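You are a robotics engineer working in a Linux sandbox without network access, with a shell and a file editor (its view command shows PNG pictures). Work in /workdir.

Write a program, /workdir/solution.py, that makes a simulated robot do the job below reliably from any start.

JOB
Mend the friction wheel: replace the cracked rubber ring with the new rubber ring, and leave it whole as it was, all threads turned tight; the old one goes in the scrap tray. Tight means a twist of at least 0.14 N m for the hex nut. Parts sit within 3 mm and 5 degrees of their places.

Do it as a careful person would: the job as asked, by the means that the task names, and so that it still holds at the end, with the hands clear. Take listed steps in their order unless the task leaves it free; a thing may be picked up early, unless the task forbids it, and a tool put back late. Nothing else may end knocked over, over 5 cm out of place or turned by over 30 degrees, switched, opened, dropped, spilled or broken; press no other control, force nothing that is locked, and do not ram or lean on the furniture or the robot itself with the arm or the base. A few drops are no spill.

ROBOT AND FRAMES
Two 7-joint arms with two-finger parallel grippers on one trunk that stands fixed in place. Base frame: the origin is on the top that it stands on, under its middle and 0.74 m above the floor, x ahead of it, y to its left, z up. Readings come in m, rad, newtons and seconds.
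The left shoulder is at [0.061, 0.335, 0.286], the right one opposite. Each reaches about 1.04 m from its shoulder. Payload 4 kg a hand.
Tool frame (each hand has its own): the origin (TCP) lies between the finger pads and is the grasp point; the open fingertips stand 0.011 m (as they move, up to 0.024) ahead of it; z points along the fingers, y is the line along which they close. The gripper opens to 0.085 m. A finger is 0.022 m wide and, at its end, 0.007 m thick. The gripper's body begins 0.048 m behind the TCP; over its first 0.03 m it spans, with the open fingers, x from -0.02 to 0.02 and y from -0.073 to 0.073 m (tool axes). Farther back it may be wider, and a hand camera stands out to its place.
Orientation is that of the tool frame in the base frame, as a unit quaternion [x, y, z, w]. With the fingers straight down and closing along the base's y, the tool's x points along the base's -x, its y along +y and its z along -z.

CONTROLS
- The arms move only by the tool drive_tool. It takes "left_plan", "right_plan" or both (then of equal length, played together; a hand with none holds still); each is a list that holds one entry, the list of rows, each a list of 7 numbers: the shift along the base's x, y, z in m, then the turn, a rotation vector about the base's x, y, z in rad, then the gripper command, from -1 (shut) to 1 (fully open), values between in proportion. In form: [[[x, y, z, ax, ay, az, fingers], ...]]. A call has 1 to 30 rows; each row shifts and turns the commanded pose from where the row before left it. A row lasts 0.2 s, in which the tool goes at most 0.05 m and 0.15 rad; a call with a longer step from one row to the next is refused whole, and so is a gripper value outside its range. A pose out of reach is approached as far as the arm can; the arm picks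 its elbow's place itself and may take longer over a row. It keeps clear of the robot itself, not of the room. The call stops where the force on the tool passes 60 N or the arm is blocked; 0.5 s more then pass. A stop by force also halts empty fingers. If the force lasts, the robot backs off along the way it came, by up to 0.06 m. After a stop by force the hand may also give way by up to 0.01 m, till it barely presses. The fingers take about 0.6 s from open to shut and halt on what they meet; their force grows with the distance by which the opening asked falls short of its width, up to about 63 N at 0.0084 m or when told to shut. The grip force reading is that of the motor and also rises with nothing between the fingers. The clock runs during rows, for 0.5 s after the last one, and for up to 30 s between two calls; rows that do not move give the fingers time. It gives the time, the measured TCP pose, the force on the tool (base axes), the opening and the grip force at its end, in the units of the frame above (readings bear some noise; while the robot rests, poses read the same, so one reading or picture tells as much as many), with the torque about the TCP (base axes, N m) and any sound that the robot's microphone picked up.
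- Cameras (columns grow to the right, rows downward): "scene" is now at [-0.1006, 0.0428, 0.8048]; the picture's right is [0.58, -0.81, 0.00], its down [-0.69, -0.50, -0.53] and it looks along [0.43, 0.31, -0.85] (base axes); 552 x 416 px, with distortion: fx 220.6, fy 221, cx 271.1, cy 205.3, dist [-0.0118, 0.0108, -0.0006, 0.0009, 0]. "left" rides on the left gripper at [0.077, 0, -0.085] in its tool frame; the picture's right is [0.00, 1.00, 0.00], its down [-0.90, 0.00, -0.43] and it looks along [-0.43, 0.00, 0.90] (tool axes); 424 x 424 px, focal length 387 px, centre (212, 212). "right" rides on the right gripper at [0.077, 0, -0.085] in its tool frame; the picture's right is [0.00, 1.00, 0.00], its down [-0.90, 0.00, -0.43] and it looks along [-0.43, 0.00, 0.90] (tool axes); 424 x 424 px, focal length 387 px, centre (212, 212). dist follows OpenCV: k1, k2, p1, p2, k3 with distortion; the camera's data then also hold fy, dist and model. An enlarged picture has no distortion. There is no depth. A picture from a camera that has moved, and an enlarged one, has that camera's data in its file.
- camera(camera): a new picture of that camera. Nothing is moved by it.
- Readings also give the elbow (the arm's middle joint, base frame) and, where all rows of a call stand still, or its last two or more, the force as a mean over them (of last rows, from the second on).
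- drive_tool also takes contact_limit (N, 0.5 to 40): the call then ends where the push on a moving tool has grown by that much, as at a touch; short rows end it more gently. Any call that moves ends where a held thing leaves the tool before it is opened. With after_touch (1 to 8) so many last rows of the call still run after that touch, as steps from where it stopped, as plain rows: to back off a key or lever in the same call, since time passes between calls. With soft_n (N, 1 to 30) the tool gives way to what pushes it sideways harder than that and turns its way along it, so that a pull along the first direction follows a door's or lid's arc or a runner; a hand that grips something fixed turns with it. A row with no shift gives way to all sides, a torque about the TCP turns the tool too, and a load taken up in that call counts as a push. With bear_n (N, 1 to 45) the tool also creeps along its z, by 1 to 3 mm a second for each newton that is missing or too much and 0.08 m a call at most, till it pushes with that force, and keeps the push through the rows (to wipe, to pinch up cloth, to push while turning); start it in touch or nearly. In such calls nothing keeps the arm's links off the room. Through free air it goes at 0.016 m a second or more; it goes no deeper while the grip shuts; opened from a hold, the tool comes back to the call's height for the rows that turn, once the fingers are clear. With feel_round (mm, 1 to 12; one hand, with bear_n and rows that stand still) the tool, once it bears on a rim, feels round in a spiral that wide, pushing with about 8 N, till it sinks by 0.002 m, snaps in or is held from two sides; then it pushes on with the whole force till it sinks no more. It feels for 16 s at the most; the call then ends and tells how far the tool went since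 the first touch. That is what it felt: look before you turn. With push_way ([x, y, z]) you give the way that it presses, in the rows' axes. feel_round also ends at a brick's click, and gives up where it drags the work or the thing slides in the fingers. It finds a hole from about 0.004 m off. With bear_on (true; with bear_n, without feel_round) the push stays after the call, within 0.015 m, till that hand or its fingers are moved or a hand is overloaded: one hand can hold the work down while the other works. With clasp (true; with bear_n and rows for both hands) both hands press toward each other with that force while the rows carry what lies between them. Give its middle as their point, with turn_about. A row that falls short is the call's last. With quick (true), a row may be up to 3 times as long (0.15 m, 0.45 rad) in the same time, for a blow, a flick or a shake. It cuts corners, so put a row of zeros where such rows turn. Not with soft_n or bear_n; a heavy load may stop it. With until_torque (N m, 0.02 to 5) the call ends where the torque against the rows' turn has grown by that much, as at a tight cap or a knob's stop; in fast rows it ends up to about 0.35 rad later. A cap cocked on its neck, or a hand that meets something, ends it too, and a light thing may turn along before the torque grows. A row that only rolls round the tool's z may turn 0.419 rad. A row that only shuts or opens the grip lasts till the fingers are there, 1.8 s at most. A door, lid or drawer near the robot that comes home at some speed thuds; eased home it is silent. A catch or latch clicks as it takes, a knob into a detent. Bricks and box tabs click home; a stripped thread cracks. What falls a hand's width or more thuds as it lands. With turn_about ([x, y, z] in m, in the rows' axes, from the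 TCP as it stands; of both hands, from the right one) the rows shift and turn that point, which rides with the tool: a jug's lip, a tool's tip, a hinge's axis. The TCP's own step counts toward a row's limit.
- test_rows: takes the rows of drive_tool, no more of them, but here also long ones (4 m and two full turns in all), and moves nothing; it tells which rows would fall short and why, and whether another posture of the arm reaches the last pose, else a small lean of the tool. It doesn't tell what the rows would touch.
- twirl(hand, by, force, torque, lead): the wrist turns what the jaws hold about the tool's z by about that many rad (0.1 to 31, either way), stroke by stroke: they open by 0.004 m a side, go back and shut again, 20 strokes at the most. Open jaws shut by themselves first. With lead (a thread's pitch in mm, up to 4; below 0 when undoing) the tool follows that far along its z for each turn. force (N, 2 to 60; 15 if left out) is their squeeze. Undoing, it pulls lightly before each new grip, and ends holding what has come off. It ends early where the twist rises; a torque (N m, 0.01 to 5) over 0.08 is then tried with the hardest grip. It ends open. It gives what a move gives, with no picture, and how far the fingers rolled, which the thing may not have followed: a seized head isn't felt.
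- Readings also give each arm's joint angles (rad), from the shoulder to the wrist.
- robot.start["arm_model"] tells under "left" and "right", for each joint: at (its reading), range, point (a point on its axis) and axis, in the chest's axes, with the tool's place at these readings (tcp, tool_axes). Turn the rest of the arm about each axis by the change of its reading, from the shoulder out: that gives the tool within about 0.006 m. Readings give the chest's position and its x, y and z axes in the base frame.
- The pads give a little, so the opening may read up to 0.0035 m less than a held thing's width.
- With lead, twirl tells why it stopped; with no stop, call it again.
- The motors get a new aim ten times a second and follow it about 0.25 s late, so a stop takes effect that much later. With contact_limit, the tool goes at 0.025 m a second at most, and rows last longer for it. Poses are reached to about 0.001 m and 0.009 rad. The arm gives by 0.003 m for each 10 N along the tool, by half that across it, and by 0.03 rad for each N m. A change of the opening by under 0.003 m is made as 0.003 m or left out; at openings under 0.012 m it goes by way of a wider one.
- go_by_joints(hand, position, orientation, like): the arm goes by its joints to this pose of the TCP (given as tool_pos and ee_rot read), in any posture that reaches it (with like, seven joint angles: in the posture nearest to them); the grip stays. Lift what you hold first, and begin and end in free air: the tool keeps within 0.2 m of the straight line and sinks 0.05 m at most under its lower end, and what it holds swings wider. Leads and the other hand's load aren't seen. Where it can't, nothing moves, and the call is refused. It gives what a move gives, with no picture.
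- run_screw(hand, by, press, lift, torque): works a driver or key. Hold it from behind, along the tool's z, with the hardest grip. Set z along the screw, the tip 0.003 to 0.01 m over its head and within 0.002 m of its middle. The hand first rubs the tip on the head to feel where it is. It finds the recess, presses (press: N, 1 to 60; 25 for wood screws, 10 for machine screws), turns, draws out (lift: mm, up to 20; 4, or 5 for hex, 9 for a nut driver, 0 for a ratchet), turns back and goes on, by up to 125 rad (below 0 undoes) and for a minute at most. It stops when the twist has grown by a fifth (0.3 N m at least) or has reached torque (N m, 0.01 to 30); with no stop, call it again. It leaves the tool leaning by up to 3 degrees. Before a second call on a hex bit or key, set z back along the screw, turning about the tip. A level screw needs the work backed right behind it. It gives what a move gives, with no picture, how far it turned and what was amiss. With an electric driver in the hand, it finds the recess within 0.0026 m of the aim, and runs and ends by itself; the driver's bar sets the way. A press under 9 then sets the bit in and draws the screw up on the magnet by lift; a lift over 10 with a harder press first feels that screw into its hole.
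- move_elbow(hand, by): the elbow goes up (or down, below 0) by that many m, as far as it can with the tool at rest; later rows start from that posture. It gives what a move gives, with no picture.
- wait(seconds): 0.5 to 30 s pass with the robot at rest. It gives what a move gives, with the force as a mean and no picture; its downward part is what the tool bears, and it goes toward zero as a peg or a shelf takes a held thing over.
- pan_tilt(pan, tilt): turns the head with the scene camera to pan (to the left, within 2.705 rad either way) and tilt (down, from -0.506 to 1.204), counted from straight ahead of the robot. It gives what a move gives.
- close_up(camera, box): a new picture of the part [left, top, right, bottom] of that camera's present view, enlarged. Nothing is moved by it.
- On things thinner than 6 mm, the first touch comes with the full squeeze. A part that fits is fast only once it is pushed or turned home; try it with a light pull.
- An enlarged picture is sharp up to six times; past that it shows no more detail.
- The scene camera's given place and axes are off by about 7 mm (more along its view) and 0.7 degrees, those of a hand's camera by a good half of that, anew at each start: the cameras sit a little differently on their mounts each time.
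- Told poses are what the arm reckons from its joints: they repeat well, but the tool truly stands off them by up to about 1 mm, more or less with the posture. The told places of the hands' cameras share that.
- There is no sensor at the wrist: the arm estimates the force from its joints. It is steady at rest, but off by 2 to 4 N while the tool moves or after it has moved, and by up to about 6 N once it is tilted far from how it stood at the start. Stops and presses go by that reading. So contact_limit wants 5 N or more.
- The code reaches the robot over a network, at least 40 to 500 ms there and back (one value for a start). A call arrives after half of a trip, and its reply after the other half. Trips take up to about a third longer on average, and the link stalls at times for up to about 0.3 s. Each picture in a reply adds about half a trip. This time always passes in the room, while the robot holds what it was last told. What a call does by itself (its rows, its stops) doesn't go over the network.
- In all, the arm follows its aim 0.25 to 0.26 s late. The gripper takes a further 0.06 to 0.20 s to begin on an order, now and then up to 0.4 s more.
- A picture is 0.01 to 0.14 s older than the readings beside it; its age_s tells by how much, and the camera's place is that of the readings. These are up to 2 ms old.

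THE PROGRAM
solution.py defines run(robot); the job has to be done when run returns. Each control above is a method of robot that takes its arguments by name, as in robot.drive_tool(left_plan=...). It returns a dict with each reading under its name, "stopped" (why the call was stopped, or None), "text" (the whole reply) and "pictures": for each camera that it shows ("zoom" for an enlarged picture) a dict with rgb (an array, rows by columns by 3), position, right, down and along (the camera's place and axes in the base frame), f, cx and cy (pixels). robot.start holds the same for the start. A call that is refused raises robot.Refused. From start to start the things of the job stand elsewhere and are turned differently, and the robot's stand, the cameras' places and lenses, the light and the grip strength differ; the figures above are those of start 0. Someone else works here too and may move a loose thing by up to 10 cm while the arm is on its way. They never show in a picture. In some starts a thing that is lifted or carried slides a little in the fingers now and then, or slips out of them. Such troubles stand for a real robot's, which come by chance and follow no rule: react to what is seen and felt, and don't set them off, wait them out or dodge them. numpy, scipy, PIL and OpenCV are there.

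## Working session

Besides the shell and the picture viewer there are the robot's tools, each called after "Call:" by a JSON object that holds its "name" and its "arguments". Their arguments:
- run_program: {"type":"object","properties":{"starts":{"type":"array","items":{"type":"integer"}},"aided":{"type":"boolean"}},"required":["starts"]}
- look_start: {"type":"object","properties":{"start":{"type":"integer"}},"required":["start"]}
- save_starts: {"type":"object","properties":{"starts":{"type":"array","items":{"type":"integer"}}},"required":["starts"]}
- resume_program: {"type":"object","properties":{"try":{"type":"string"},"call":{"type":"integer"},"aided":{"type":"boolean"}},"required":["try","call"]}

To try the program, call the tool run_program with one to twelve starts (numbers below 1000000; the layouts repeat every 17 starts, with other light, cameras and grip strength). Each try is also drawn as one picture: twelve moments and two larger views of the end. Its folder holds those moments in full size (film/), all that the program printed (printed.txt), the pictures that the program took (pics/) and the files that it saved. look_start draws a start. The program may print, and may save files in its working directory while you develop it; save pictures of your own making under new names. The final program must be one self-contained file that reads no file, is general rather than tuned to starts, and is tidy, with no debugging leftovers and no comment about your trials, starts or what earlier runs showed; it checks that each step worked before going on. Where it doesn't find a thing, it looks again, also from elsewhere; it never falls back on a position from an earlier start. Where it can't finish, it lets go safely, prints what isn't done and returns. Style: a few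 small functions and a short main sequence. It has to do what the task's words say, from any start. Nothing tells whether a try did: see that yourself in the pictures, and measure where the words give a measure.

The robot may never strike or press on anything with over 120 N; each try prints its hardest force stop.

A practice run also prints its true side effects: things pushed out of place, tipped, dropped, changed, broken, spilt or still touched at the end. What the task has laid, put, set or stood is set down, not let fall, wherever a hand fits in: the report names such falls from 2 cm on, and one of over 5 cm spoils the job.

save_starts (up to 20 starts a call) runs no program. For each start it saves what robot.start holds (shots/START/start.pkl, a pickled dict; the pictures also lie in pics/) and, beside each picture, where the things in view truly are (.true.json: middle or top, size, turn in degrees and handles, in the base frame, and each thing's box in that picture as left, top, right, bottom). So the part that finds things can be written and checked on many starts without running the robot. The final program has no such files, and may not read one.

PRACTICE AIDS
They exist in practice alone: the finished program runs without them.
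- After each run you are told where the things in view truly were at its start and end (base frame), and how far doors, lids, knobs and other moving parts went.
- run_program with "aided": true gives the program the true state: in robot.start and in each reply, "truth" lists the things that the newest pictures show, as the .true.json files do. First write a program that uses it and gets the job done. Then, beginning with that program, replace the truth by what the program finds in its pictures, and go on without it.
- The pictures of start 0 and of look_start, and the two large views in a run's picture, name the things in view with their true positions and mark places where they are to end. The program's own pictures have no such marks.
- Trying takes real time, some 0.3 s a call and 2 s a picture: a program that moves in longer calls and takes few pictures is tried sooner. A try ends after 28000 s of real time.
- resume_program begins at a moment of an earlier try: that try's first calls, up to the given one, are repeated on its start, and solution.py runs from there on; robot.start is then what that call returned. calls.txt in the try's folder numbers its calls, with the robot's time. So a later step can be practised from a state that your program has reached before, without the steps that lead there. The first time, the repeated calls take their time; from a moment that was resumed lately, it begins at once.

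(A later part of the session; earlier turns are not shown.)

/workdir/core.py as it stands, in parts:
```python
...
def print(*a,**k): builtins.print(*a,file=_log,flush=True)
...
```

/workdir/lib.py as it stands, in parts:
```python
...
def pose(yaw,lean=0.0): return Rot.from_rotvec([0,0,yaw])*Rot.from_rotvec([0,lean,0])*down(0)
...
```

```bash
cd /workdir && head -3 runs/022_start29/log.txt; head -8 runs/022_start80/log.txt | cut -c1-330; python3 - <<'E'
import pickle,numpy as np
s=pickle.load(open('shots/12/start.pkl','rb'))
for side in ('left','right'):
    m=s['arm_model'][side]
    print(side, m if not isinstance(m,dict) else {k:v for k,v in m.items()})
for i in range(17):
    s=pickle.load(open(f'shots/{i}/start.pkl','rb')); print(i,s['left_joint angles'],s['right_joint angles'])
E
ls runs/022_start29; cat runs/022_start29/calls.txt | head
```

```text
  reach0 r t=15 pt [ 0.1744 -0.1334  0.2012] e [100.4 -16.4  41.2] er [10.9 -3.9 -0.2] yaw 69 F [ 1.9 -1.2  0.9] Tz -0.14 w 0.0405 gf 0.1 q7 -0.501 right hand out of reach, approached as far as the arm can: row 4 (row 4: joint 1 at its end (1 is at the shoulder); short by 0.005 m and 0.017 rad)
TROUBLE right hand out of reach, approached as far as the arm can: row 4 (row 4: joint 1 at its end (1 is at the shoulder); short by 0.005 m and 0.017 rad)
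   TRUE ('new rub', [0.309, -0.401, 0.007], 178.0, 0) ('socket ', [0.074, -0.117, 0.057], 69.0, 0)
   TRUE ('new rub', [0.309, -0.401, 0.007], 178.0, 0) ('socket ', [0.074, -0.117, 0.057], 69.0, 0) ('wrench ', [0.074, -0.117, 0.019], 69.0, 0) ('scrap t', [0.288, 0.053, 0.015], 115.0, 0)
REL grip t=22 [17. -0. 37.] yaw 0 tilt 0 w 0.0157 gf 65.9
REL up t=25 [24. -0. 49.] yaw 0 tilt 3 w 0.0159 gf 65.9
  reach2 r t=31 pt [ 0.2179 -0.1891  0.073 ] e [0.7 0.3 9. ] er [ 0.2  0.2 -0. ] yaw 0 F [1.  1.1 6. ] Tz -0.06 w 0.0159 gf 66.2 q7 -0.29 stopped in row 2 (right hand): the force on the tool passed its limit at 71 N (the readings are from after the stop); the commanded pose is now the measured one
TROUBLE stopped in row 2 (right hand): the force on the tool passed its limit at 71 N (the readings are from after the stop); the commanded pose is now the measured one
   TRUE ('new rub', [0.309, -0.401, 0.007], 178.0, 0) ('socket ', [0.221, -0.189, 0.111], 0.0, 1)
   TRUE ('new rub', [0.309, -0.401, 0.007], 178.0, 0) ('socket ', [0.221, -0.189, 0.111], 0.0, 1)
 l t=46 pt [ 0.3106 -0.3352  0.1517] e [ 1.5 11.5  1.7] er [-0.6 -0.2 -0.2] yaw 0 F [-1.5  0.3  0.9] Tz 0.01 w 0.0335 gf 0.1 q7 -1.203 left hand out of reach, approached as far as the arm can: row 17 (row 17: joint 4 at its end (1 is at the shoulder); short by 0.012 m and 0.0 rad)
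left {'at': [0.79954, 0.62116, 0.06126, 0.77737, -0.0356, 1.74236, 2.38587], 'range': [[-3.05433, 3.05433], [-2.19911, 2.19911], [-3.05433, 3.05433], [0.03491, 2.53073], [-3.05433, 3.05433], [-2.04204, 2.04204], [-3.05433, 3.05433]], 'point': [[0.06, 0.33, -0.1283], [0.0639, 0.3337, 0.0], [0.1538, 0.2504, 0.1711], [0.2348, 0.1579, 0.342], [0.3798, 0.0124, 0.3776], [0.4556, -0.0593, 0.3958], [0.4558, -0.0595, 0.2284]], 'axis': [[0.0, 0.0, -1.0], [0.7171, 0.697, 0.0], [0.4057, -0.4173, 0.8132], [0.681, 0.7314, 0.0357], [0.7168, -0.6757, 0.1721], [0.6859, 0.7277, 0.0006], [0.0014, -0.0005, -1.0]], 'slides': [False, False, False, False, False, False, False], 'tcp': [0.4559, -0.0596, 0.0863], 'tool_axes': [[-1.0, 0.0001, -0.0014], [0.0001, 1.0, -0.0005], [0.0014, -0.0005, -1.0]]}
right {'at': [0.4756, 0.32271, 1.0664, 1.664, -0.28728, 1.32907, -2.50141], 'range': [[-3.05433, 3.05433], [-2.19911, 2.19911], [-3.05433, 3.05433], [0.03491, 2.53073], [-3.05433, 3.05433], [-2.04204, 2.04204], [-3.05433, 3.05433]], 'point': [[0.06, -0.33, -0.1283], [0.0625, -0.3348, 0.0], [0.1247, -0.3099, 0.1996], [0.1873, -0.2742, 0.3973], [0.3529, -0.3898, 0.3453], [0.4355, -0.451, 0.3198], [0.4351, -0.4511, 0.1524]], 'axis': [[0.0, 0.0, 1.0], [-0.4579, 0.889, 0.0], [-0.282, -0.1452, -0.9484], [0.5168, 0.8098, -0.2776], [-0.7786, 0.5794, 0.2408], [0.5965, 0.8026, -0.0027], [0.0028, 0.0013, 1.0]], 'slides': [False, False, False, False, False, False, False], 'tcp': [0.4347, -0.4513, 0.0103], 'tool_axes': [[-1.0, -0.0011, 0.0028], [-0.0011, 1.0, -0.0013], [-0.0028, -0.0013, -1.0]]}
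0 [0.283, 0.188, 0.887, 1.693, -0.152, 1.328, -2.512] [0.911, 0.463, 0.023, 1.168, -0.012, 1.513, 2.251]
1 [0.761, 0.656, -0.11, 0.887, 0.066, 1.602, 2.295] [0.11, 0.281, 0.709, 1.662, -0.19, 1.269, -2.505]
2 [0.817, 0.614, 0.113, 0.792, -0.066, 1.738, 2.407] [-0.407, 0.185, 0.311, 1.471, -0.056, 1.492, -2.424]
3 [0.869, 0.642, 0.176, 0.817, -0.106, 1.689, 2.402] [-0.098, 0.215, 0.586, 1.438, -0.119, 1.524, -2.461]
4 [0.806, 0.576, 0.152, 0.86, -0.084, 1.709, 2.449] [-0.052, 0.333, 0.642, 1.539, -0.202, 1.337, -2.426]
5 [0.845, 0.634, 0.159, 0.761, -0.096, 1.752, 2.409] [0.099, 0.433, 0.768, 1.456, -0.302, 1.374, -2.457]
6 [0.11, 0.257, 0.784, 1.468, -0.182, 1.492, -2.466] [0.836, 0.648, 0.068, 1.0, -0.042, 1.496, 2.363]
7 [0.761, 0.576, 0.045, 0.859, -0.026, 1.707, 2.416] [-0.026, 0.342, 0.634, 1.595, -0.209, 1.272, -2.449]
8 [0.74, 0.667, -0.169, 0.932, 0.105, 1.55, 2.265] [0.236, 0.185, 0.803, 1.656, -0.138, 1.36, -2.555]
9 [0.831, 0.637, 0.117, 0.752, -0.07, 1.758, 2.395] [-0.253, 0.024, 0.204, 1.709, -0.007, 1.408, -2.683]
10 [0.44, 0.269, 1.03, 1.477, -0.23, 1.524, -2.56] [0.74, 0.29, -0.017, 1.388, 0.005, 1.463, 2.382]
11 [0.681, 0.522, -0.037, 0.951, 0.017, 1.669, 2.433] [-0.522, 0.4, 0.246, 1.466, -0.098, 1.288, -2.365]
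12 [0.799, 0.621, 0.061, 0.777, -0.035, 1.742, 2.386] [0.476, 0.323, 1.066, 1.663, -0.288, 1.33, -2.501]
13 [0.344, 0.19, 0.906, 1.717, -0.154, 1.309, -2.548] [0.915, 0.431, 0.068, 1.159, -0.03, 1.552, 2.29]
14 [0.6, 0.787, -0.168, 0.712, 0.119, 1.649, 2.433] [-0.133, 0.459, 0.642, 1.356, -0.272, 1.412, -2.372]
15 [0.618, 0.553, -0.206, 0.913, 0.106, 1.684, 2.361] [-0.347, 0.447, 0.38, 1.438, -0.168, 1.288, -2.4]
16 [0.672, 0.604, -0.197, 0.822, 0.113, 1.723, 2.325] [-0.29, 0.435, 0.506, 1.372, -0.209, 1.389, -2.347]
calls.txt
film
film.png
log.txt
pics
printed.txt
solution.py
1 5.8 s drive_tool
2 12.3 s drive_tool
3 13.7 s drive_tool
4 15.3 s drive_tool
5 15.4 s camera
6 18.0 s wait
7 18.1 s camera
8 18.2 s camera
9 19.6 s drive_tool
10 23.9 s drive_tool
```

View /workdir/runs/022_start29/film.png

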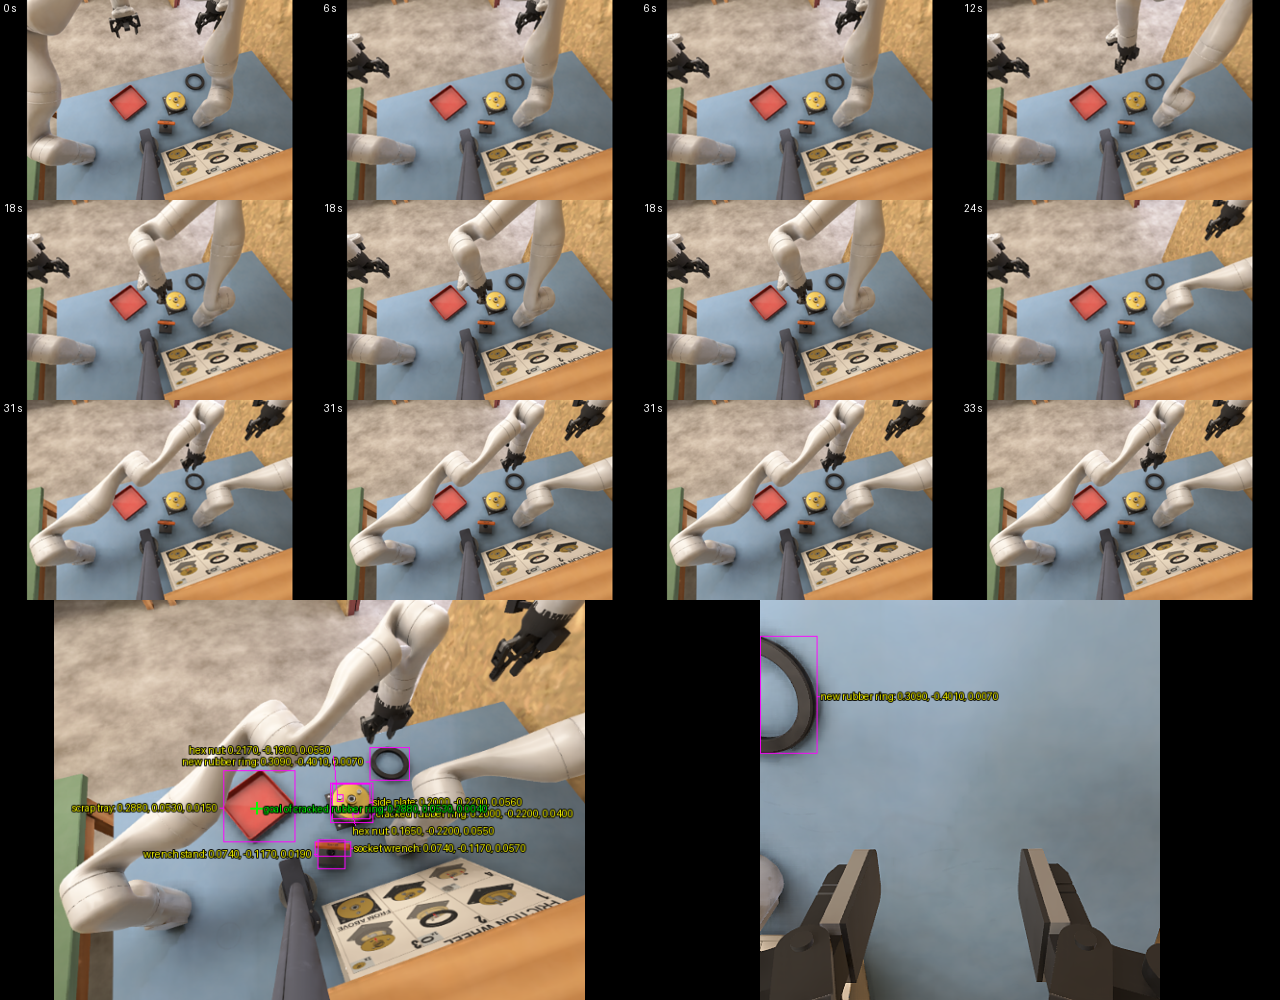

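```bash
cd /workdir && cat > motion.py <<'E'
import math
import numpy as np
from scipy.spatial.transform import Rotation as Rot

D = math.radians
FINGERTIPS = np.array([0.0, 0.0, 0.0245])
OPEN = 0.085
POSTS = (((0.0, 0.0), 0.16), ((0.06, 0.33), 0.14), ((0.06, -0.33), 0.14))
HOLD = {}


class Trouble(Exception):
    """A step did not work."""


def wrap(angle, period=2 * math.pi):
    return (angle + period / 2) % period - period / 2


def at(xy, z):
    return np.array([xy[0], xy[1], z], float)


def ray(angle):
    return np.stack([np.cos(angle), np.sin(angle)], -1)


def bearing(v):
    return math.atan2(v[1], v[0])


def gap(a, b):
    return math.hypot(a[0] - b[0], a[1] - b[1])


def attitude(yaw, lean):
    """Fingers down, the camera's side facing `yaw`, the body leaning that way by `lean`."""
    return Rot.from_euler('ZYX', [yaw, lean, math.pi])


def route(a, b):
    """Waypoints from a to b, bent round the trunk and the arms' bases."""
    points = np.linspace(a[:2], b[:2], 2 + int(gap(a, b) / 0.1))
    for post, room in POSTS:
        room = min(room, gap(a, post), gap(b, post))
        for p in points[1:-1]:
            if gap(p, post) < room:
                p[0] = post[0] + math.sqrt(room ** 2 - (p[1] - post[1]) ** 2)
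    return points[1:]


class Hand:
    """An arm. A leg of a move is a dict with any of: point (where `tip` goes), yaw, lean, width."""

    def __init__(self, robot, side):
        self.robot, self.side, self.state = robot, side, robot.start
        self.sign = 1 if side == 'left' else -1
        self.shoulder = np.array([0.061, 0.335 * self.sign])
        self.tip, self.width = FINGERTIPS, OPEN
        self.mount = np.zeros(6)
        self.yaw = bearing(self.read('tool_pos')[:2] - self.shoulder) - self.sign * self.read('joint angles')[6]
        self.sync()

    def read(self, name):
        return np.array(self.state[f'{self.side}_{name}'])

    def sync(self):
        """Plan on from the measured pose."""
        self.pos, self.rot = self.read('tool_pos'), Rot.from_quat(self.read('ee_rot'))
        yaw, self.lean, _ = self.rot.as_euler('ZYX')
        self.yaw += wrap(yaw - self.yaw)

    @property
    def point(self):
        return self.pos + self.rot.apply(self.tip)

    def untwisted(self, yaw, xy):
        """The same yaw, counted so that the wrist is within its range at xy."""
        ahead = bearing(xy[:2] - self.shoulder)
        return ahead + wrap(yaw - ahead)

    def plan(self, legs, step, turn):
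        now, pos, rot, width = np.array([*self.point, self.yaw, self.lean]), self.pos, self.rot, self.width
        tip, rows = self.tip, []
        for leg in legs:
            if 'tip' in leg:
                tip = leg['tip']
                now[:3] = pos + rot.apply(tip)
            goal = np.array([*leg.get('point', now[:3]), leg.get('yaw', now[3]), leg.get('lean', now[4])])
            width = leg.get('width', width)
            sweep = math.hypot(*(goal - now)[3:])
            way = np.linalg.norm((goal - now)[:3]) + sweep * np.linalg.norm(tip[:2] if goal[4] == now[4] == 0 else tip)
            for q in np.linspace(now, goal, 1 + max(1, math.ceil(max(sweep / turn, way / step))))[1:]:
                r = attitude(*q[3:])
                p = q[:3] - r.apply(tip)
                rows.append([*(p - pos).tolist(), *(r * rot.inv()).as_rotvec().tolist(), 2 * width / OPEN - 1])
                pos, rot = p, r
            now = goal
        return rows, (pos, rot, now[3], now[4], width, tip)

    def can(self, *legs):
        rows = self.plan(legs, 0.6, 1.3)[0]
        if len(rows) > 30:
            self.why = 'too many rows'
            return False
        try:
            self.why = self.robot.test_rows(**{self.side + '_plan': [rows]})['text']
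        except self.robot.Refused as e:
            self.why = 'fall short: refused ' + str(e)
        return 'fall short' not in self.why

    def go(self, *legs, step=0.04, turn=0.13, **options):
        """Drive the legs; True if a touch ended them."""
        rows, goal = self.plan(legs, step, turn)
        for i in range(0, len(rows), 30):
            self.state = self.robot.drive_tool(**{self.side + '_plan': [rows[i:i + 30]]}, **options)
            stopped, short = self.state['stopped'], 'out of reach' in self.state['text']
            if stopped or short:
                break
        self.pos, self.rot, self.yaw, self.lean, self.width, self.tip = goal
        if stopped or short:
            self.sync()
        if short or stopped and 'as much as was asked' not in self.state['text']:
            raise Trouble(f'the {self.side} arm was stopped: {stopped or self.state["text"][:200]}')
        return bool(stopped)

    def settle(self, point, yaw, lean):
        """Go to a pose in free air and correct what the measured pose misses."""
        for _ in range(3):
            self.sync()
            self.go(dict(point=point, yaw=yaw, lean=lean), HOLD)
            self.sync()
            if gap(self.point, point) < 0.0006:
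                break

    def straighten(self):
        """Bring the elbow back above the line from shoulder to hand."""
        ahead = bearing(self.pos[:2] - self.shoulder)
        like = [-self.sign * ahead, 0.4, 0, 1.6, 0, 1.2, -self.sign * (self.yaw - ahead)]
        try:
            self.state = self.robot.go_by_joints(hand=self.side, position=self.pos.tolist(),
                                                 orientation=self.rot.as_quat().tolist(), like=like)
        except self.robot.Refused as e:
            print('refused', e)
            return
        self.sync()

    def way_to(self, point, yaw, lean, height, start=None):
        """Legs that rise to `height`, cross over and come down on a pose."""
        a, yaw0, lean0 = start or (self.point, self.yaw, self.lean)
        stops = route(a, point)
        legs = [dict(point=at(a, height))] if a[2] < height else []
        for k, xy in enumerate(stops, 1):
            s = k / len(stops)
            z = max(height, a[2] + (point[2] - a[2]) * s)
            legs.append(dict(point=at(xy, z), yaw=yaw0 + (yaw - yaw0) * s, lean=lean0 + (lean - lean0) * s))
        return legs + [dict(point=point)]
E
cat > dev.py <<'E'
import builtins, traceback, pickle, numpy as np
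np.set_printoptions(precision=4, suppress=True, linewidth=200)
_log=open('log.txt','w')
def log(*a,**k): builtins.print(*a,file=_log,flush=True)
E
cat > solution.py <<'E'
import sys; sys.path.insert(0,'/workdir')
import motion
from motion import *
from dev import *
motion.print=print=log
DATA=[]; SEEN={}
def snap(robot,H,tag):
    name=H.side if H else 'scene'
    r=robot.camera(camera=name); p=r['pictures'][name]
    for t in r['truth']: SEEN[t['name']]=t
    DATA.append(dict(tag=tag,side=name,pic=p,truth=r['truth'],state={k:v for k,v in H.state.items() if k not in('pictures','truth')} if H else None))
def travel(H,point,yaw,lean=0.0,width=OPEN,tip=FINGERTIPS,height=0.14,tag=''):
    yaw=H.untwisted(yaw,point)
    H.sync()
    legs=[dict(width=width)]+H.way_to(point,yaw,lean,height)
    ok=H.can(*legs)
    if ok: H.go(*legs,HOLD)
    print(tag,H.side,'t=%.0f'%H.state['clock'],point,'yaw %.0f lean %.0f'%(math.degrees(yaw),math.degrees(lean)),H.read('joint angles').round(1) if ok else 'NO '+H.why[-150:])
    return ok
def run(robot):
    try: job(robot)
    except Exception: print(traceback.format_exc())
    pickle.dump(DATA,open('data.pkl','wb'))
def job(robot):
    L,R=Hand(robot,'left'),Hand(robot,'right')
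    for t in robot.start['truth']: SEEN[t['name']]=t
    DATA.append(dict(tag='start',side='scene',pic=robot.start['pictures']['scene'],truth=robot.start['truth'],state=None))
    W=np.array(SEEN['side plate']['centre'][:2])
    near,far=(L,R) if W[1]>0 else (R,L)
    far.park=np.array([0.32,far.sign*0.25,0.18]); near.park=np.array([0.32,near.sign*0.57,0.18])
    for H in (near,far):
        H.go(dict(point=at((0.34,H.point[1]),H.point[2])))
        H.go(dict(point=H.park,yaw=0)); print(H.read('joint angles')); H.straighten(); print(H.read('joint angles'),H.state['clock'])
        snap(robot,H,'survey'); H.go(dict(lean=D(20)),HOLD); snap(robot,H,'survey'); H.go(dict(lean=0))
    snap(robot,None,'scene')
    for H in (near,far):
        n=0; out=bearing(W-near.shoulder)
        for k,dy in enumerate((-75,-25,25,75)):
            yaw=out+D(dy)
            for lean in (0,D(15),D(30)):
                eye=np.array([-0.005,0,0.125 if k%2 else 0.095])
                point=at(W,0.055)+attitude(yaw,lean).apply(FINGERTIPS-eye)
                if travel(H,point,yaw,lean,height=0.12,tag='cal'): snap(robot,H,'wheel'); break
        if 'socket wrench' in SEEN and H is near:
            t=SEEN['socket wrench']; S=np.array(t['centre'][:2]); a=D(t['yaw'])
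            out=bearing(S-H.shoulder); a=out+wrap(a-out,math.pi)
            for z in (0.15,0.125):
                if travel(H,at(S,z),a,D(25),width=0.05,tag='wrench'): snap(robot,H,'wrench')
        for name,z in (('new rubber ring',0.06),('scrap tray',0.12)):
            if name not in SEEN: print('unseen',name); continue
            c=np.array(SEEN[name]['centre'][:2]); out=bearing(c-H.shoulder)
            side=out+(math.pi if gap(c,H.shoulder)>0.45 else 0)
            for yaw in sorted((side+D(90),side-D(90)),key=lambda a:abs(wrap(a))):
                if travel(H,at(c+0.0545*ray(side),z),yaw,0,width=0.04,tag=name): snap(robot,H,name); break
        travel(H,H.park,0,tag='park')
E
```

```text
(no output)
```

Call:
{"name": "run_program", "arguments": {"starts": [17,18,19,20,21,22,23,24,25], "aided": true}}

```text
start 17: the program ran to its end; ended at 86 s after 62 calls; force stops 0; side effects: none; picture: runs/023_start17/film.png
truly, at the start (base frame, m): new rubber ring middle [0.259, 0.083, 0.007], turned 17.0 degrees; side plate middle [0.2, 0.28, 0.056], turned 90.0 degrees; cracked rubber ring middle [0.2, 0.28, 0.04], turned 90.0 degrees; scrap tray middle [0.24, 0.617, 0.015], turned 74.0 degrees
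truly, at the end (base frame, m): new rubber ring middle [0.259, 0.083, 0.007], turned 17.0 degrees; side plate middle [0.2, 0.28, 0.056], turned 90.0 degrees; cracked rubber ring middle [0.2, 0.28, 0.04], turned 90.0 degrees; scrap top [0.24, 0.617, 0.004], turned 74.0 degrees; scrap tray middle [0.24, 0.617, 0.015], turned 74.0 degrees; wrench stand middle [0.073, 0.467, 0.019], turned 85.0 degrees

start 18: the program ran to its end; ended at 89 s after 63 calls; force stops 0; side effects: none; picture: runs/023_start18/film.png
truly, at the start (base frame, m): new rubber ring middle [0.243, -0.515, 0.007], turned 154.0 degrees; side plate middle [0.2, -0.27, 0.056], turned 90.0 degrees; cracked rubber ring middle [0.2, -0.27, 0.04], turned 90.0 degrees; scrap top [0.255, -0.07, 0.004], turned 65.0 degrees; scrap tray middle [0.255, -0.07, 0.015], turned 65.0 degrees
truly, at the end (base frame, m): new rubber ring middle [0.243, -0.515, 0.007], turned 154.0 degrees; side plate middle [0.2, -0.27, 0.056], turned 90.0 degrees; cracked rubber ring middle [0.2, -0.27, 0.04], turned 90.0 degrees; scrap top [0.255, -0.07, 0.004], turned 65.0 degrees; scrap tray middle [0.255, -0.07, 0.015], turned 65.0 degrees; socket wrench middle [0.064, -0.099, 0.057], turned 91.0 degrees

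start 19: the program ran to its end; ended at 98 s after 63 calls; force stops 0; side effects: none; picture: runs/023_start19/film.png
truly, at the start (base frame, m): new rubber ring middle [0.248, -0.514, 0.007], turned 108.0 degrees; side plate middle [0.2, -0.32, 0.056], turned 90.0 degrees; cracked rubber ring middle [0.2, -0.32, 0.04], turned 90.0 degrees; scrap top [0.278, -0.074, 0.004], turned 113.0 degrees; scrap tray middle [0.278, -0.074, 0.015], turned 113.0 degrees
truly, at the end (base frame, m): new rubber ring middle [0.248, -0.514, 0.007], turned 108.0 degrees; side plate middle [0.2, -0.32, 0.056], turned 90.0 degrees; cracked rubber ring middle [0.2, -0.32, 0.04], turned 90.0 degrees; scrap top [0.278, -0.074, 0.004], turned 113.0 degrees; scrap tray middle [0.278, -0.074, 0.015], turned 113.0 degrees

start 20: the program ran to its end; ended at 93 s after 62 calls; force stops 0; side effects: none; picture: runs/023_start20/film.png
truly, at the start (base frame, m): new rubber ring middle [0.195, -0.504, 0.007], turned -45.0 degrees; side plate middle [0.2, -0.32, 0.056], turned 90.0 degrees; cracked rubber ring middle [0.2, -0.32, 0.04], turned 90.0 degrees; scrap top [0.282, -0.014, 0.004], turned 118.0 degrees; scrap tray middle [0.282, -0.014, 0.015], turned 118.0 degrees
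truly, at the end (base frame, m): new rubber ring middle [0.195, -0.504, 0.007], turned -45.0 degrees; side plate middle [0.2, -0.32, 0.056], turned 90.0 degrees; cracked rubber ring middle [0.2, -0.32, 0.04], turned 90.0 degrees; scrap top [0.282, -0.014, 0.004], turned 118.0 degrees; scrap tray middle [0.282, -0.014, 0.015], turned 118.0 degrees

start 21: the program ran to its end; ended at 97 s after 61 calls; force stops 0; side effects: none; picture: runs/023_start21/film.png
truly, at the start (base frame, m): new rubber ring middle [0.19, -0.375, 0.007], turned -178.0 degrees; side plate middle [0.2, -0.22, 0.056], turned 90.0 degrees; cracked rubber ring middle [0.2, -0.22, 0.04], turned 90.0 degrees; scrap top [0.302, -0.017, 0.004], turned 93.0 degrees; scrap tray middle [0.302, -0.017, 0.015], turned 93.0 degrees
truly, at the end (base frame, m): new rubber ring middle [0.19, -0.375, 0.007], turned -178.0 degrees; side plate middle [0.2, -0.22, 0.056], turned 90.0 degrees; hex nut middle [0.217, -0.19, 0.055], turned 90.0 degrees; cracked rubber ring middle [0.2, -0.22, 0.04], turned 90.0 degrees; scrap top [0.302, -0.017, 0.004], turned 93.0 degrees; scrap tray middle [0.302, -0.017, 0.015], turned 93.0 degrees

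start 22: the program ran to its end; ended at 91 s after 62 calls; force stops 0; side effects: none; picture: runs/023_start22/film.png
truly, at the start (base frame, m): new rubber ring middle [0.291, -0.594, 0.007], turned 103.0 degrees; side plate middle [0.2, -0.32, 0.056], turned 90.0 degrees; cracked rubber ring middle [0.2, -0.32, 0.04], turned 90.0 degrees; scrap top [0.255, -0.004, 0.004], turned 101.0 degrees; scrap tray middle [0.255, -0.004, 0.015], turned 101.0 degrees
truly, at the end (base frame, m): new rubber ring middle [0.291, -0.594, 0.007], turned 103.0 degrees; side plate middle [0.2, -0.32, 0.056], turned 90.0 degrees; cracked rubber ring middle [0.2, -0.32, 0.04], turned 90.0 degrees; scrap top [0.255, -0.004, 0.004], turned 101.0 degrees; scrap tray middle [0.255, -0.004, 0.015], turned 101.0 degrees

start 23: the program ran to its end; ended at 100 s after 62 calls; force stops 0; side effects: none; picture: runs/023_start23/film.png
truly, at the start (base frame, m): new rubber ring middle [0.315, 0.055, 0.007], turned 58.0 degrees; side plate middle [0.15, 0.13, 0.056], turned 90.0 degrees; cracked rubber ring middle [0.15, 0.13, 0.04], turned 90.0 degrees; scrap top [0.234, 0.346, 0.004], turned 86.0 degrees; scrap tray middle [0.234, 0.346, 0.015], turned 86.0 degrees
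truly, at the end (base frame, m): new rubber ring middle [0.315, 0.055, 0.007], turned 58.0 degrees; side plate middle [0.15, 0.13, 0.056], turned 90.0 degrees; cracked rubber ring middle [0.15, 0.13, 0.04], turned 90.0 degrees; scrap top [0.234, 0.346, 0.004], turned 86.0 degrees; scrap tray middle [0.234, 0.346, 0.015], turned 86.0 degrees

start 24: the program ran to its end; ended at 89 s after 66 calls; force stops 0; side effects: none; picture: runs/023_start24/film.png
truly, at the start (base frame, m): new rubber ring middle [0.277, -0.495, 0.007], turned -22.0 degrees; side plate middle [0.2, -0.27, 0.056], turned 90.0 degrees; cracked rubber ring middle [0.2, -0.27, 0.04], turned 90.0 degrees; scrap top [0.194, 0.059, 0.004], turned 72.0 degrees
truly, at the end (base frame, m): new rubber ring middle [0.277, -0.495, 0.007], turned -22.0 degrees; side plate middle [0.2, -0.27, 0.056], turned 90.0 degrees; cracked rubber ring middle [0.2, -0.27, 0.04], turned 90.0 degrees; scrap top [0.194, 0.059, 0.004], turned 72.0 degrees; scrap tray middle [0.194, 0.059, 0.015], turned 72.0 degrees; socket wrench middle [0.11, -0.126, 0.057], turned 80.0 degrees

start 25: the program ran to its end; ended at 81 s after 62 calls; force stops 0; side effects: none; picture: runs/023_start25/film.png
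truly, at the start (base frame, m): new rubber ring middle [0.321, -0.415, 0.007], turned 73.0 degrees; side plate middle [0.2, -0.32, 0.056], turned 90.0 degrees; cracked rubber ring middle [0.2, -0.32, 0.04], turned 90.0 degrees; scrap top [0.278, -0.138, 0.004], turned 83.0 degrees; scrap tray middle [0.278, -0.138, 0.015], turned 83.0 degrees
truly, at the end (base frame, m): new rubber ring middle [0.321, -0.415, 0.007], turned 73.0 degrees; side plate middle [0.2, -0.32, 0.056], turned 90.0 degrees; cracked rubber ring middle [0.2, -0.32, 0.04], turned 90.0 degrees; scrap top [0.278, -0.138, 0.004], turned 83.0 degrees; scrap tray middle [0.278, -0.138, 0.015], turned 83.0 degrees
```

```bash
cd /workdir && for d in runs/023_start{17,19,23}; do echo == $d; cut -c1-210 $d/log.txt; done; grep -c Traceback runs/023*/log.txt
```

```text
== runs/023_start17
[-0.422  0.236  0.398  1.962 -0.108  0.965  0.873]
[-1.005  0.251 -0.318  1.946  0.099  0.958  0.639] 9.6
[ 0.874  0.047  0.614  2.19  -0.04   0.913 -0.237]
[-0.147  0.073 -0.464  2.162  0.04   0.913 -0.337] 23.2
cal left t=13 [0.1994 0.275  0.1255] yaw -97 lean 0 NO 0.019 m and 0.087 rad; no clear posture reaches the last pose from here; it does with the tool turned by [-0.157, 0.209, 0.0] rad about the base axes)
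cal left t=32 [0.1974 0.2571 0.1218] yaw -97 lean 15 [-0.1  0.2 -1.1  2.5  0.4  0.9  0.3]
cal left t=35 [0.2034 0.2764 0.1555] yaw -47 lean 0 [-0.5 -0.3 -0.7  2.5 -0.2  0.9  0.8]
cal left t=35 [0.205  0.2803 0.1255] yaw 3 lean 0 NO  0.004 m and 0.052 rad; no clear posture reaches the last pose from here; it does with the tool turned by [0.262, 0.017, 0.0] rad about the base axes)
cal left t=38 [0.223  0.2814 0.1218] yaw 3 lean 15 [-0.5  0.3 -0.8  2.3  0.1  0.9 -0.5]
cal left t=41 [0.203  0.284  0.1555] yaw 53 lean 0 [-0.8 -0.3 -0.8  2.5 -0.3  0.9 -0.7]
wrench left t=45 [0.073 0.467 0.15 ] yaw 85 lean 25 [-1.4  0.2  0.1  2.3 -0.   1.1  0. ]
wrench left t=46 [0.073 0.467 0.125] yaw 85 lean 25 [-1.4  0.3  0.1  2.3 -0.   1.   0. ]
new rubber ring left t=52 [0.2927 0.0401 0.06  ] yaw 38 lean 0 [ 0.5  0.6 -0.6  2.   0.5  0.7 -2.1]
scrap tray left t=59 [0.2692 0.663  0.12  ] yaw -32 lean 0 [-1.5  0.5 -0.7  1.9  0.4  0.9  1.2]
park left t=62 [0.32 0.57 0.18] yaw -0 lean 0 [-1.2  0.3 -0.6  1.9  0.2  1.   0.5]
cal right t=67 [0.1994 0.275  0.1255] yaw -97 lean 0 [ 1.4  0.9  0.1  1.  -0.1  1.3 -3. ]
cal right t=70 [0.2034 0.2764 0.1555] yaw -47 lean 0 [ 1.3  0.9 -0.1  0.9  0.1  1.3 -2.2]
cal right t=73 [0.205  0.2803 0.1255] yaw 3 lean 0 [ 1.2  0.9 -0.3  1.   0.2  1.3 -1.4]
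cal right t=76 [0.203  0.284  0.1555] yaw 53 lean 0 [ 1.2  0.9 -0.5  0.9  0.4  1.4 -0.6]
new rubber ring right t=80 [0.2357 0.0337 0.06  ] yaw -25 lean 0 [ 1.   0.6 -0.2  2.   0.1  0.6 -1.7]
scrap tray right t=80 [0.2299 0.5634 0.12  ] yaw -11 lean 0 NO t: row 6, 7, 8, 9 (row 6: joint 4 at its end (1 is at the shoulder); short by 0.026 m and 0.017 rad; no clear posture reaches the last pose from he
scrap tray right t=80 [0.2299 0.5634 0.12  ] yaw 169 lean 0 NO rt: row 6, 7, 8, 9 (row 6: joint 4 at its end (1 is at the shoulder); short by 0.024 m and 0.14 rad; no clear posture reaches the last pose from he
park right t=86 [ 0.32 -0.25  0.18] yaw 0 lean 0 [ 0.2  0.1 -0.1  2.2  0.   0.9 -0.3]
== runs/023_start19
[ 1.386 -0.784  1.52   1.977  0.812  1.314 -0.143]
[-1.     0.25  -0.307  1.944  0.091  0.96   0.651] 14.0
[ 0.881  0.049  0.628  2.194 -0.044  0.909 -0.234]
[-0.147  0.075 -0.466  2.162  0.044  0.913 -0.346] 29.8
cal right t=18 [ 0.2018 -0.3247  0.1255] yaw -69 lean 0 NO 0.029 m and 0.122 rad; no clear posture reaches the last pose from here; it does with the tool turned by [-0.244, 0.105, 0.0] rad about the base axes)
cal right t=39 [ 0.2083 -0.3415  0.1218] yaw -69 lean 15 [-0.7  0.1 -0.2  2.5 -0.2  0.8 -0.6]
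cal right t=43 [ 0.2047 -0.3216  0.1555] yaw -19 lean 0 [-0.5 -0.2 -0.4  2.5 -0.1  0.9 -0.1]
cal right t=43 [ 0.2043 -0.3174  0.1255] yaw 31 lean 0 NO y 0.012 m and 0.279 rad; no clear posture reaches the last pose from here; it does with the tool turned by [0.227, 0.14, 0.0] rad about the base axes)
cal right t=47 [ 0.2197 -0.3081  0.1218] yaw 31 lean 15 [-0.2  0.2 -0.6  2.4  0.2  0.9  0. ]
cal right t=51 [ 0.2008 -0.3151  0.1555] yaw 81 lean 0 [-0.1 -0.2 -0.2  2.5 -0.   0.9  1.4]
wrench right t=55 [ 0.075 -0.169  0.15 ] yaw 109 lean 25 [ 0.9  0.4 -1.   2.2  0.3  1.2 -0.2]
wrench right t=58 [ 0.075 -0.169  0.125] yaw 109 lean 25 [ 1.   0.5 -0.9  2.2  0.4  1.1 -0.3]
new rubber ring right t=64 [ 0.2874 -0.5517  0.06  ] yaw 46 lean 0 [-0.8  0.4  0.   2.2 -0.   0.5  1.6]
scrap tray right t=70 [ 0.3128 -0.0321  0.12  ] yaw -40 lean 0 [ 0.9  0.4  0.1  1.9 -0.   0.8 -1.5]
park right t=76 [ 0.32 -0.57  0.18] yaw 0 lean 0 [-0.3  0.3  0.6  2.  -0.2  1.   0.9]
cal left t=34 [ 0.2018 -0.3247  0.1255] yaw -69 lean 0 NO .006 m and 0.017 rad; no clear posture reaches the last pose from here; it does with the tool turned by [-0.244, -0.087, 0.0] rad about the base axes)
cal left t=34 [ 0.2083 -0.3415  0.1218] yaw -69 lean 15 NO .055 m and 0.105 rad; no clear posture reaches the last pose from here; it does with the tool turned by [-0.489, -0.192, 0.0] rad about the base axes)
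cal left t=34 [ 0.2143 -0.3569  0.1136] yaw -69 lean 30 NO hort: row 7, 8, 9 (row 7: joint 6 at its end (1 is at the shoulder); short by 0.043 m and 0.087 rad; no clear posture reaches the last pose from here)
cal left t=34 [ 0.2047 -0.3216  0.1555] yaw -19 lean 0 NO  0.003 m and 0.0 rad; no clear posture reaches the last pose from here; it does with the tool turned by [-0.227, -0.122, 0.0] rad about the base axes)
cal left t=34 [ 0.2292 -0.33    0.1508] yaw -19 lean 15 NO 22 m and 0.017 rad; no clear posture reaches the last pose from here; it does with the tool turned by [-0.227, -0.122, 0.052] rad about the base axes)
cal left t=34 [ 0.2517 -0.3376  0.1395] yaw -19 lean 30 NO 81 m and 0.087 rad; no clear posture reaches the last pose from here; it does with the tool turned by [-0.419, -0.244, 0.192] rad about the base axes)
cal left t=84 [ 0.2043 -0.3174  0.1255] yaw 31 lean 0 [ 1.2  1.  -0.4  0.7  0.3  1.4 -2. ]
cal left t=84 [ 0.2008 -0.3151  0.1555] yaw 81 lean 0 NO .013 m and 0.384 rad; no clear posture reaches the last pose from here; it does with the tool turned by [-0.209, -0.157, 0.0] rad about the base axes)
cal left t=88 [ 0.2047 -0.2895  0.1508] yaw 81 lean 15 [ 1.1  0.7 -0.3  1.3  0.1  0.9 -2.8]
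new rubber ring left t=88 [ 0.2363 -0.4608  0.06  ] yaw 12 lean 0 NO 0.08 m and 0.541 rad; no clear posture reaches the last pose from here; it does with the tool turned by [-0.506, -0.122, 0.0] rad about the b
new rubber ring left t=88 [ 0.2363 -0.4608  0.06  ] yaw -168 lean 0 NO 0.03 m and 0.663 rad; no clear posture reaches the last pose from here; it does with the tool turned by [-0.506, -0.122, 0.0] rad about the
scrap tray left t=93 [ 0.2525 -0.0259  0.12  ] yaw 28 lean 0 [ 0.7  0.5 -0.5  1.9  0.3  0.9 -1.9]
park left t=98 [0.32 0.25 0.18] yaw -0 lean 0 [-0.3  0.1 -0.7  2.2  0.1  0.9 -0.4]
== runs/023_start23
[-0.215  0.262  0.658  1.967 -0.187  0.976  0.962]
[-0.998  0.255 -0.309  1.939  0.094  0.965  0.648] 10.3
[ 0.773  0.049  0.508  2.185 -0.033  0.915 -0.251]
[-0.119  0.073 -0.435  2.159  0.038  0.916 -0.34 ] 24.0
cal left t=33 [0.1461 0.1269 0.1255] yaw -142 lean 0 [-0.9 -0.2 -1.8  2.4 -0.3  0.7  1.8]
cal left t=36 [0.1499 0.125  0.1555] yaw -92 lean 0 [-0.6 -0.4 -1.4  2.3 -0.4  0.9  1.1]
cal left t=40 [0.1537 0.1267 0.1255] yaw -42 lean 0 [-0.8 -0.6 -1.4  2.4 -0.7  1.   0.6]
cal left t=43 [0.1549 0.1307 0.1555] yaw 8 lean 0 [-0.9 -0.8 -1.1  2.3 -0.8  1.3 -0. ]
wrench left t=47 [0.002 0.2   0.15 ] yaw -92 lean 25 [-0.4 -0.6 -1.6  2.2 -0.4  1.3  0.7]
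wrench left t=49 [0.002 0.2   0.125] yaw -92 lean 25 [-0.4 -0.7 -1.7  2.3 -0.5  1.3  0.7]
new rubber ring left t=56 [0.3516 0.0146 0.06  ] yaw 42 lean 0 [-1.6 -1.2 -1.6  1.8 -1.2  1.4 -0.5]
scrap tray left t=62 [0.2884 0.3495 0.12  ] yaw -86 lean 0 [-2.2 -0.3 -1.8  2.4 -0.4  0.7  2.2]
park left t=66 [0.32 0.57 0.18] yaw -0 lean 0 [-3.  -0.6 -1.7  1.9 -0.7  1.2  1.5]
cal right t=74 [0.1461 0.1269 0.1255] yaw 218 lean 0 [ 0.7  0.9 -1.2  1.7  0.9  1.2  1.7]
cal right t=85 [0.1499 0.125  0.1555] yaw -92 lean 0 [ 1.5  0.5  0.1  1.7 -0.1  1.  -2.9]
cal right t=88 [0.1537 0.1267 0.1255] yaw -42 lean 0 [ 1.3  0.5 -0.1  1.7  0.1  0.9 -2.1]
cal right t=92 [0.1549 0.1307 0.1555] yaw 8 lean 0 [ 1.2  0.5 -0.3  1.6  0.2  1.  -1.4]
new rubber ring right t=95 [0.2853 0.0093 0.06  ] yaw -33 lean 0 [ 0.9  0.6 -0.1  2.   0.1  0.6 -1.6]
scrap tray right t=95 [0.2206 0.2932 0.12  ] yaw -14 lean 0 NO y 0.087 m and 0.087 rad; no clear posture reaches the last pose from here; it does with the tool turned by [0.07, 0.262, 0.0] rad about the base ax
scrap tray right t=95 [0.2206 0.2932 0.12  ] yaw 166 lean 0 NO y 0.073 m and 0.855 rad; no clear posture reaches the last pose from here; it does with the tool turned by [0.07, 0.262, 0.0] rad about the base ax
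park right t=100 [ 0.32 -0.25  0.18] yaw 0 lean 0 [ 0.2  0.1 -0.1  2.2  0.   0.9 -0.3]
runs/023_start17/log.txt:0
runs/023_start18/log.txt:0
runs/023_start19/log.txt:0
runs/023_start20/log.txt:0
runs/023_start21/log.txt:0
runs/023_start22/log.txt:0
runs/023_start23/log.txt:0
runs/023_start24/log.txt:0
runs/023_start25/log.txt:0
```

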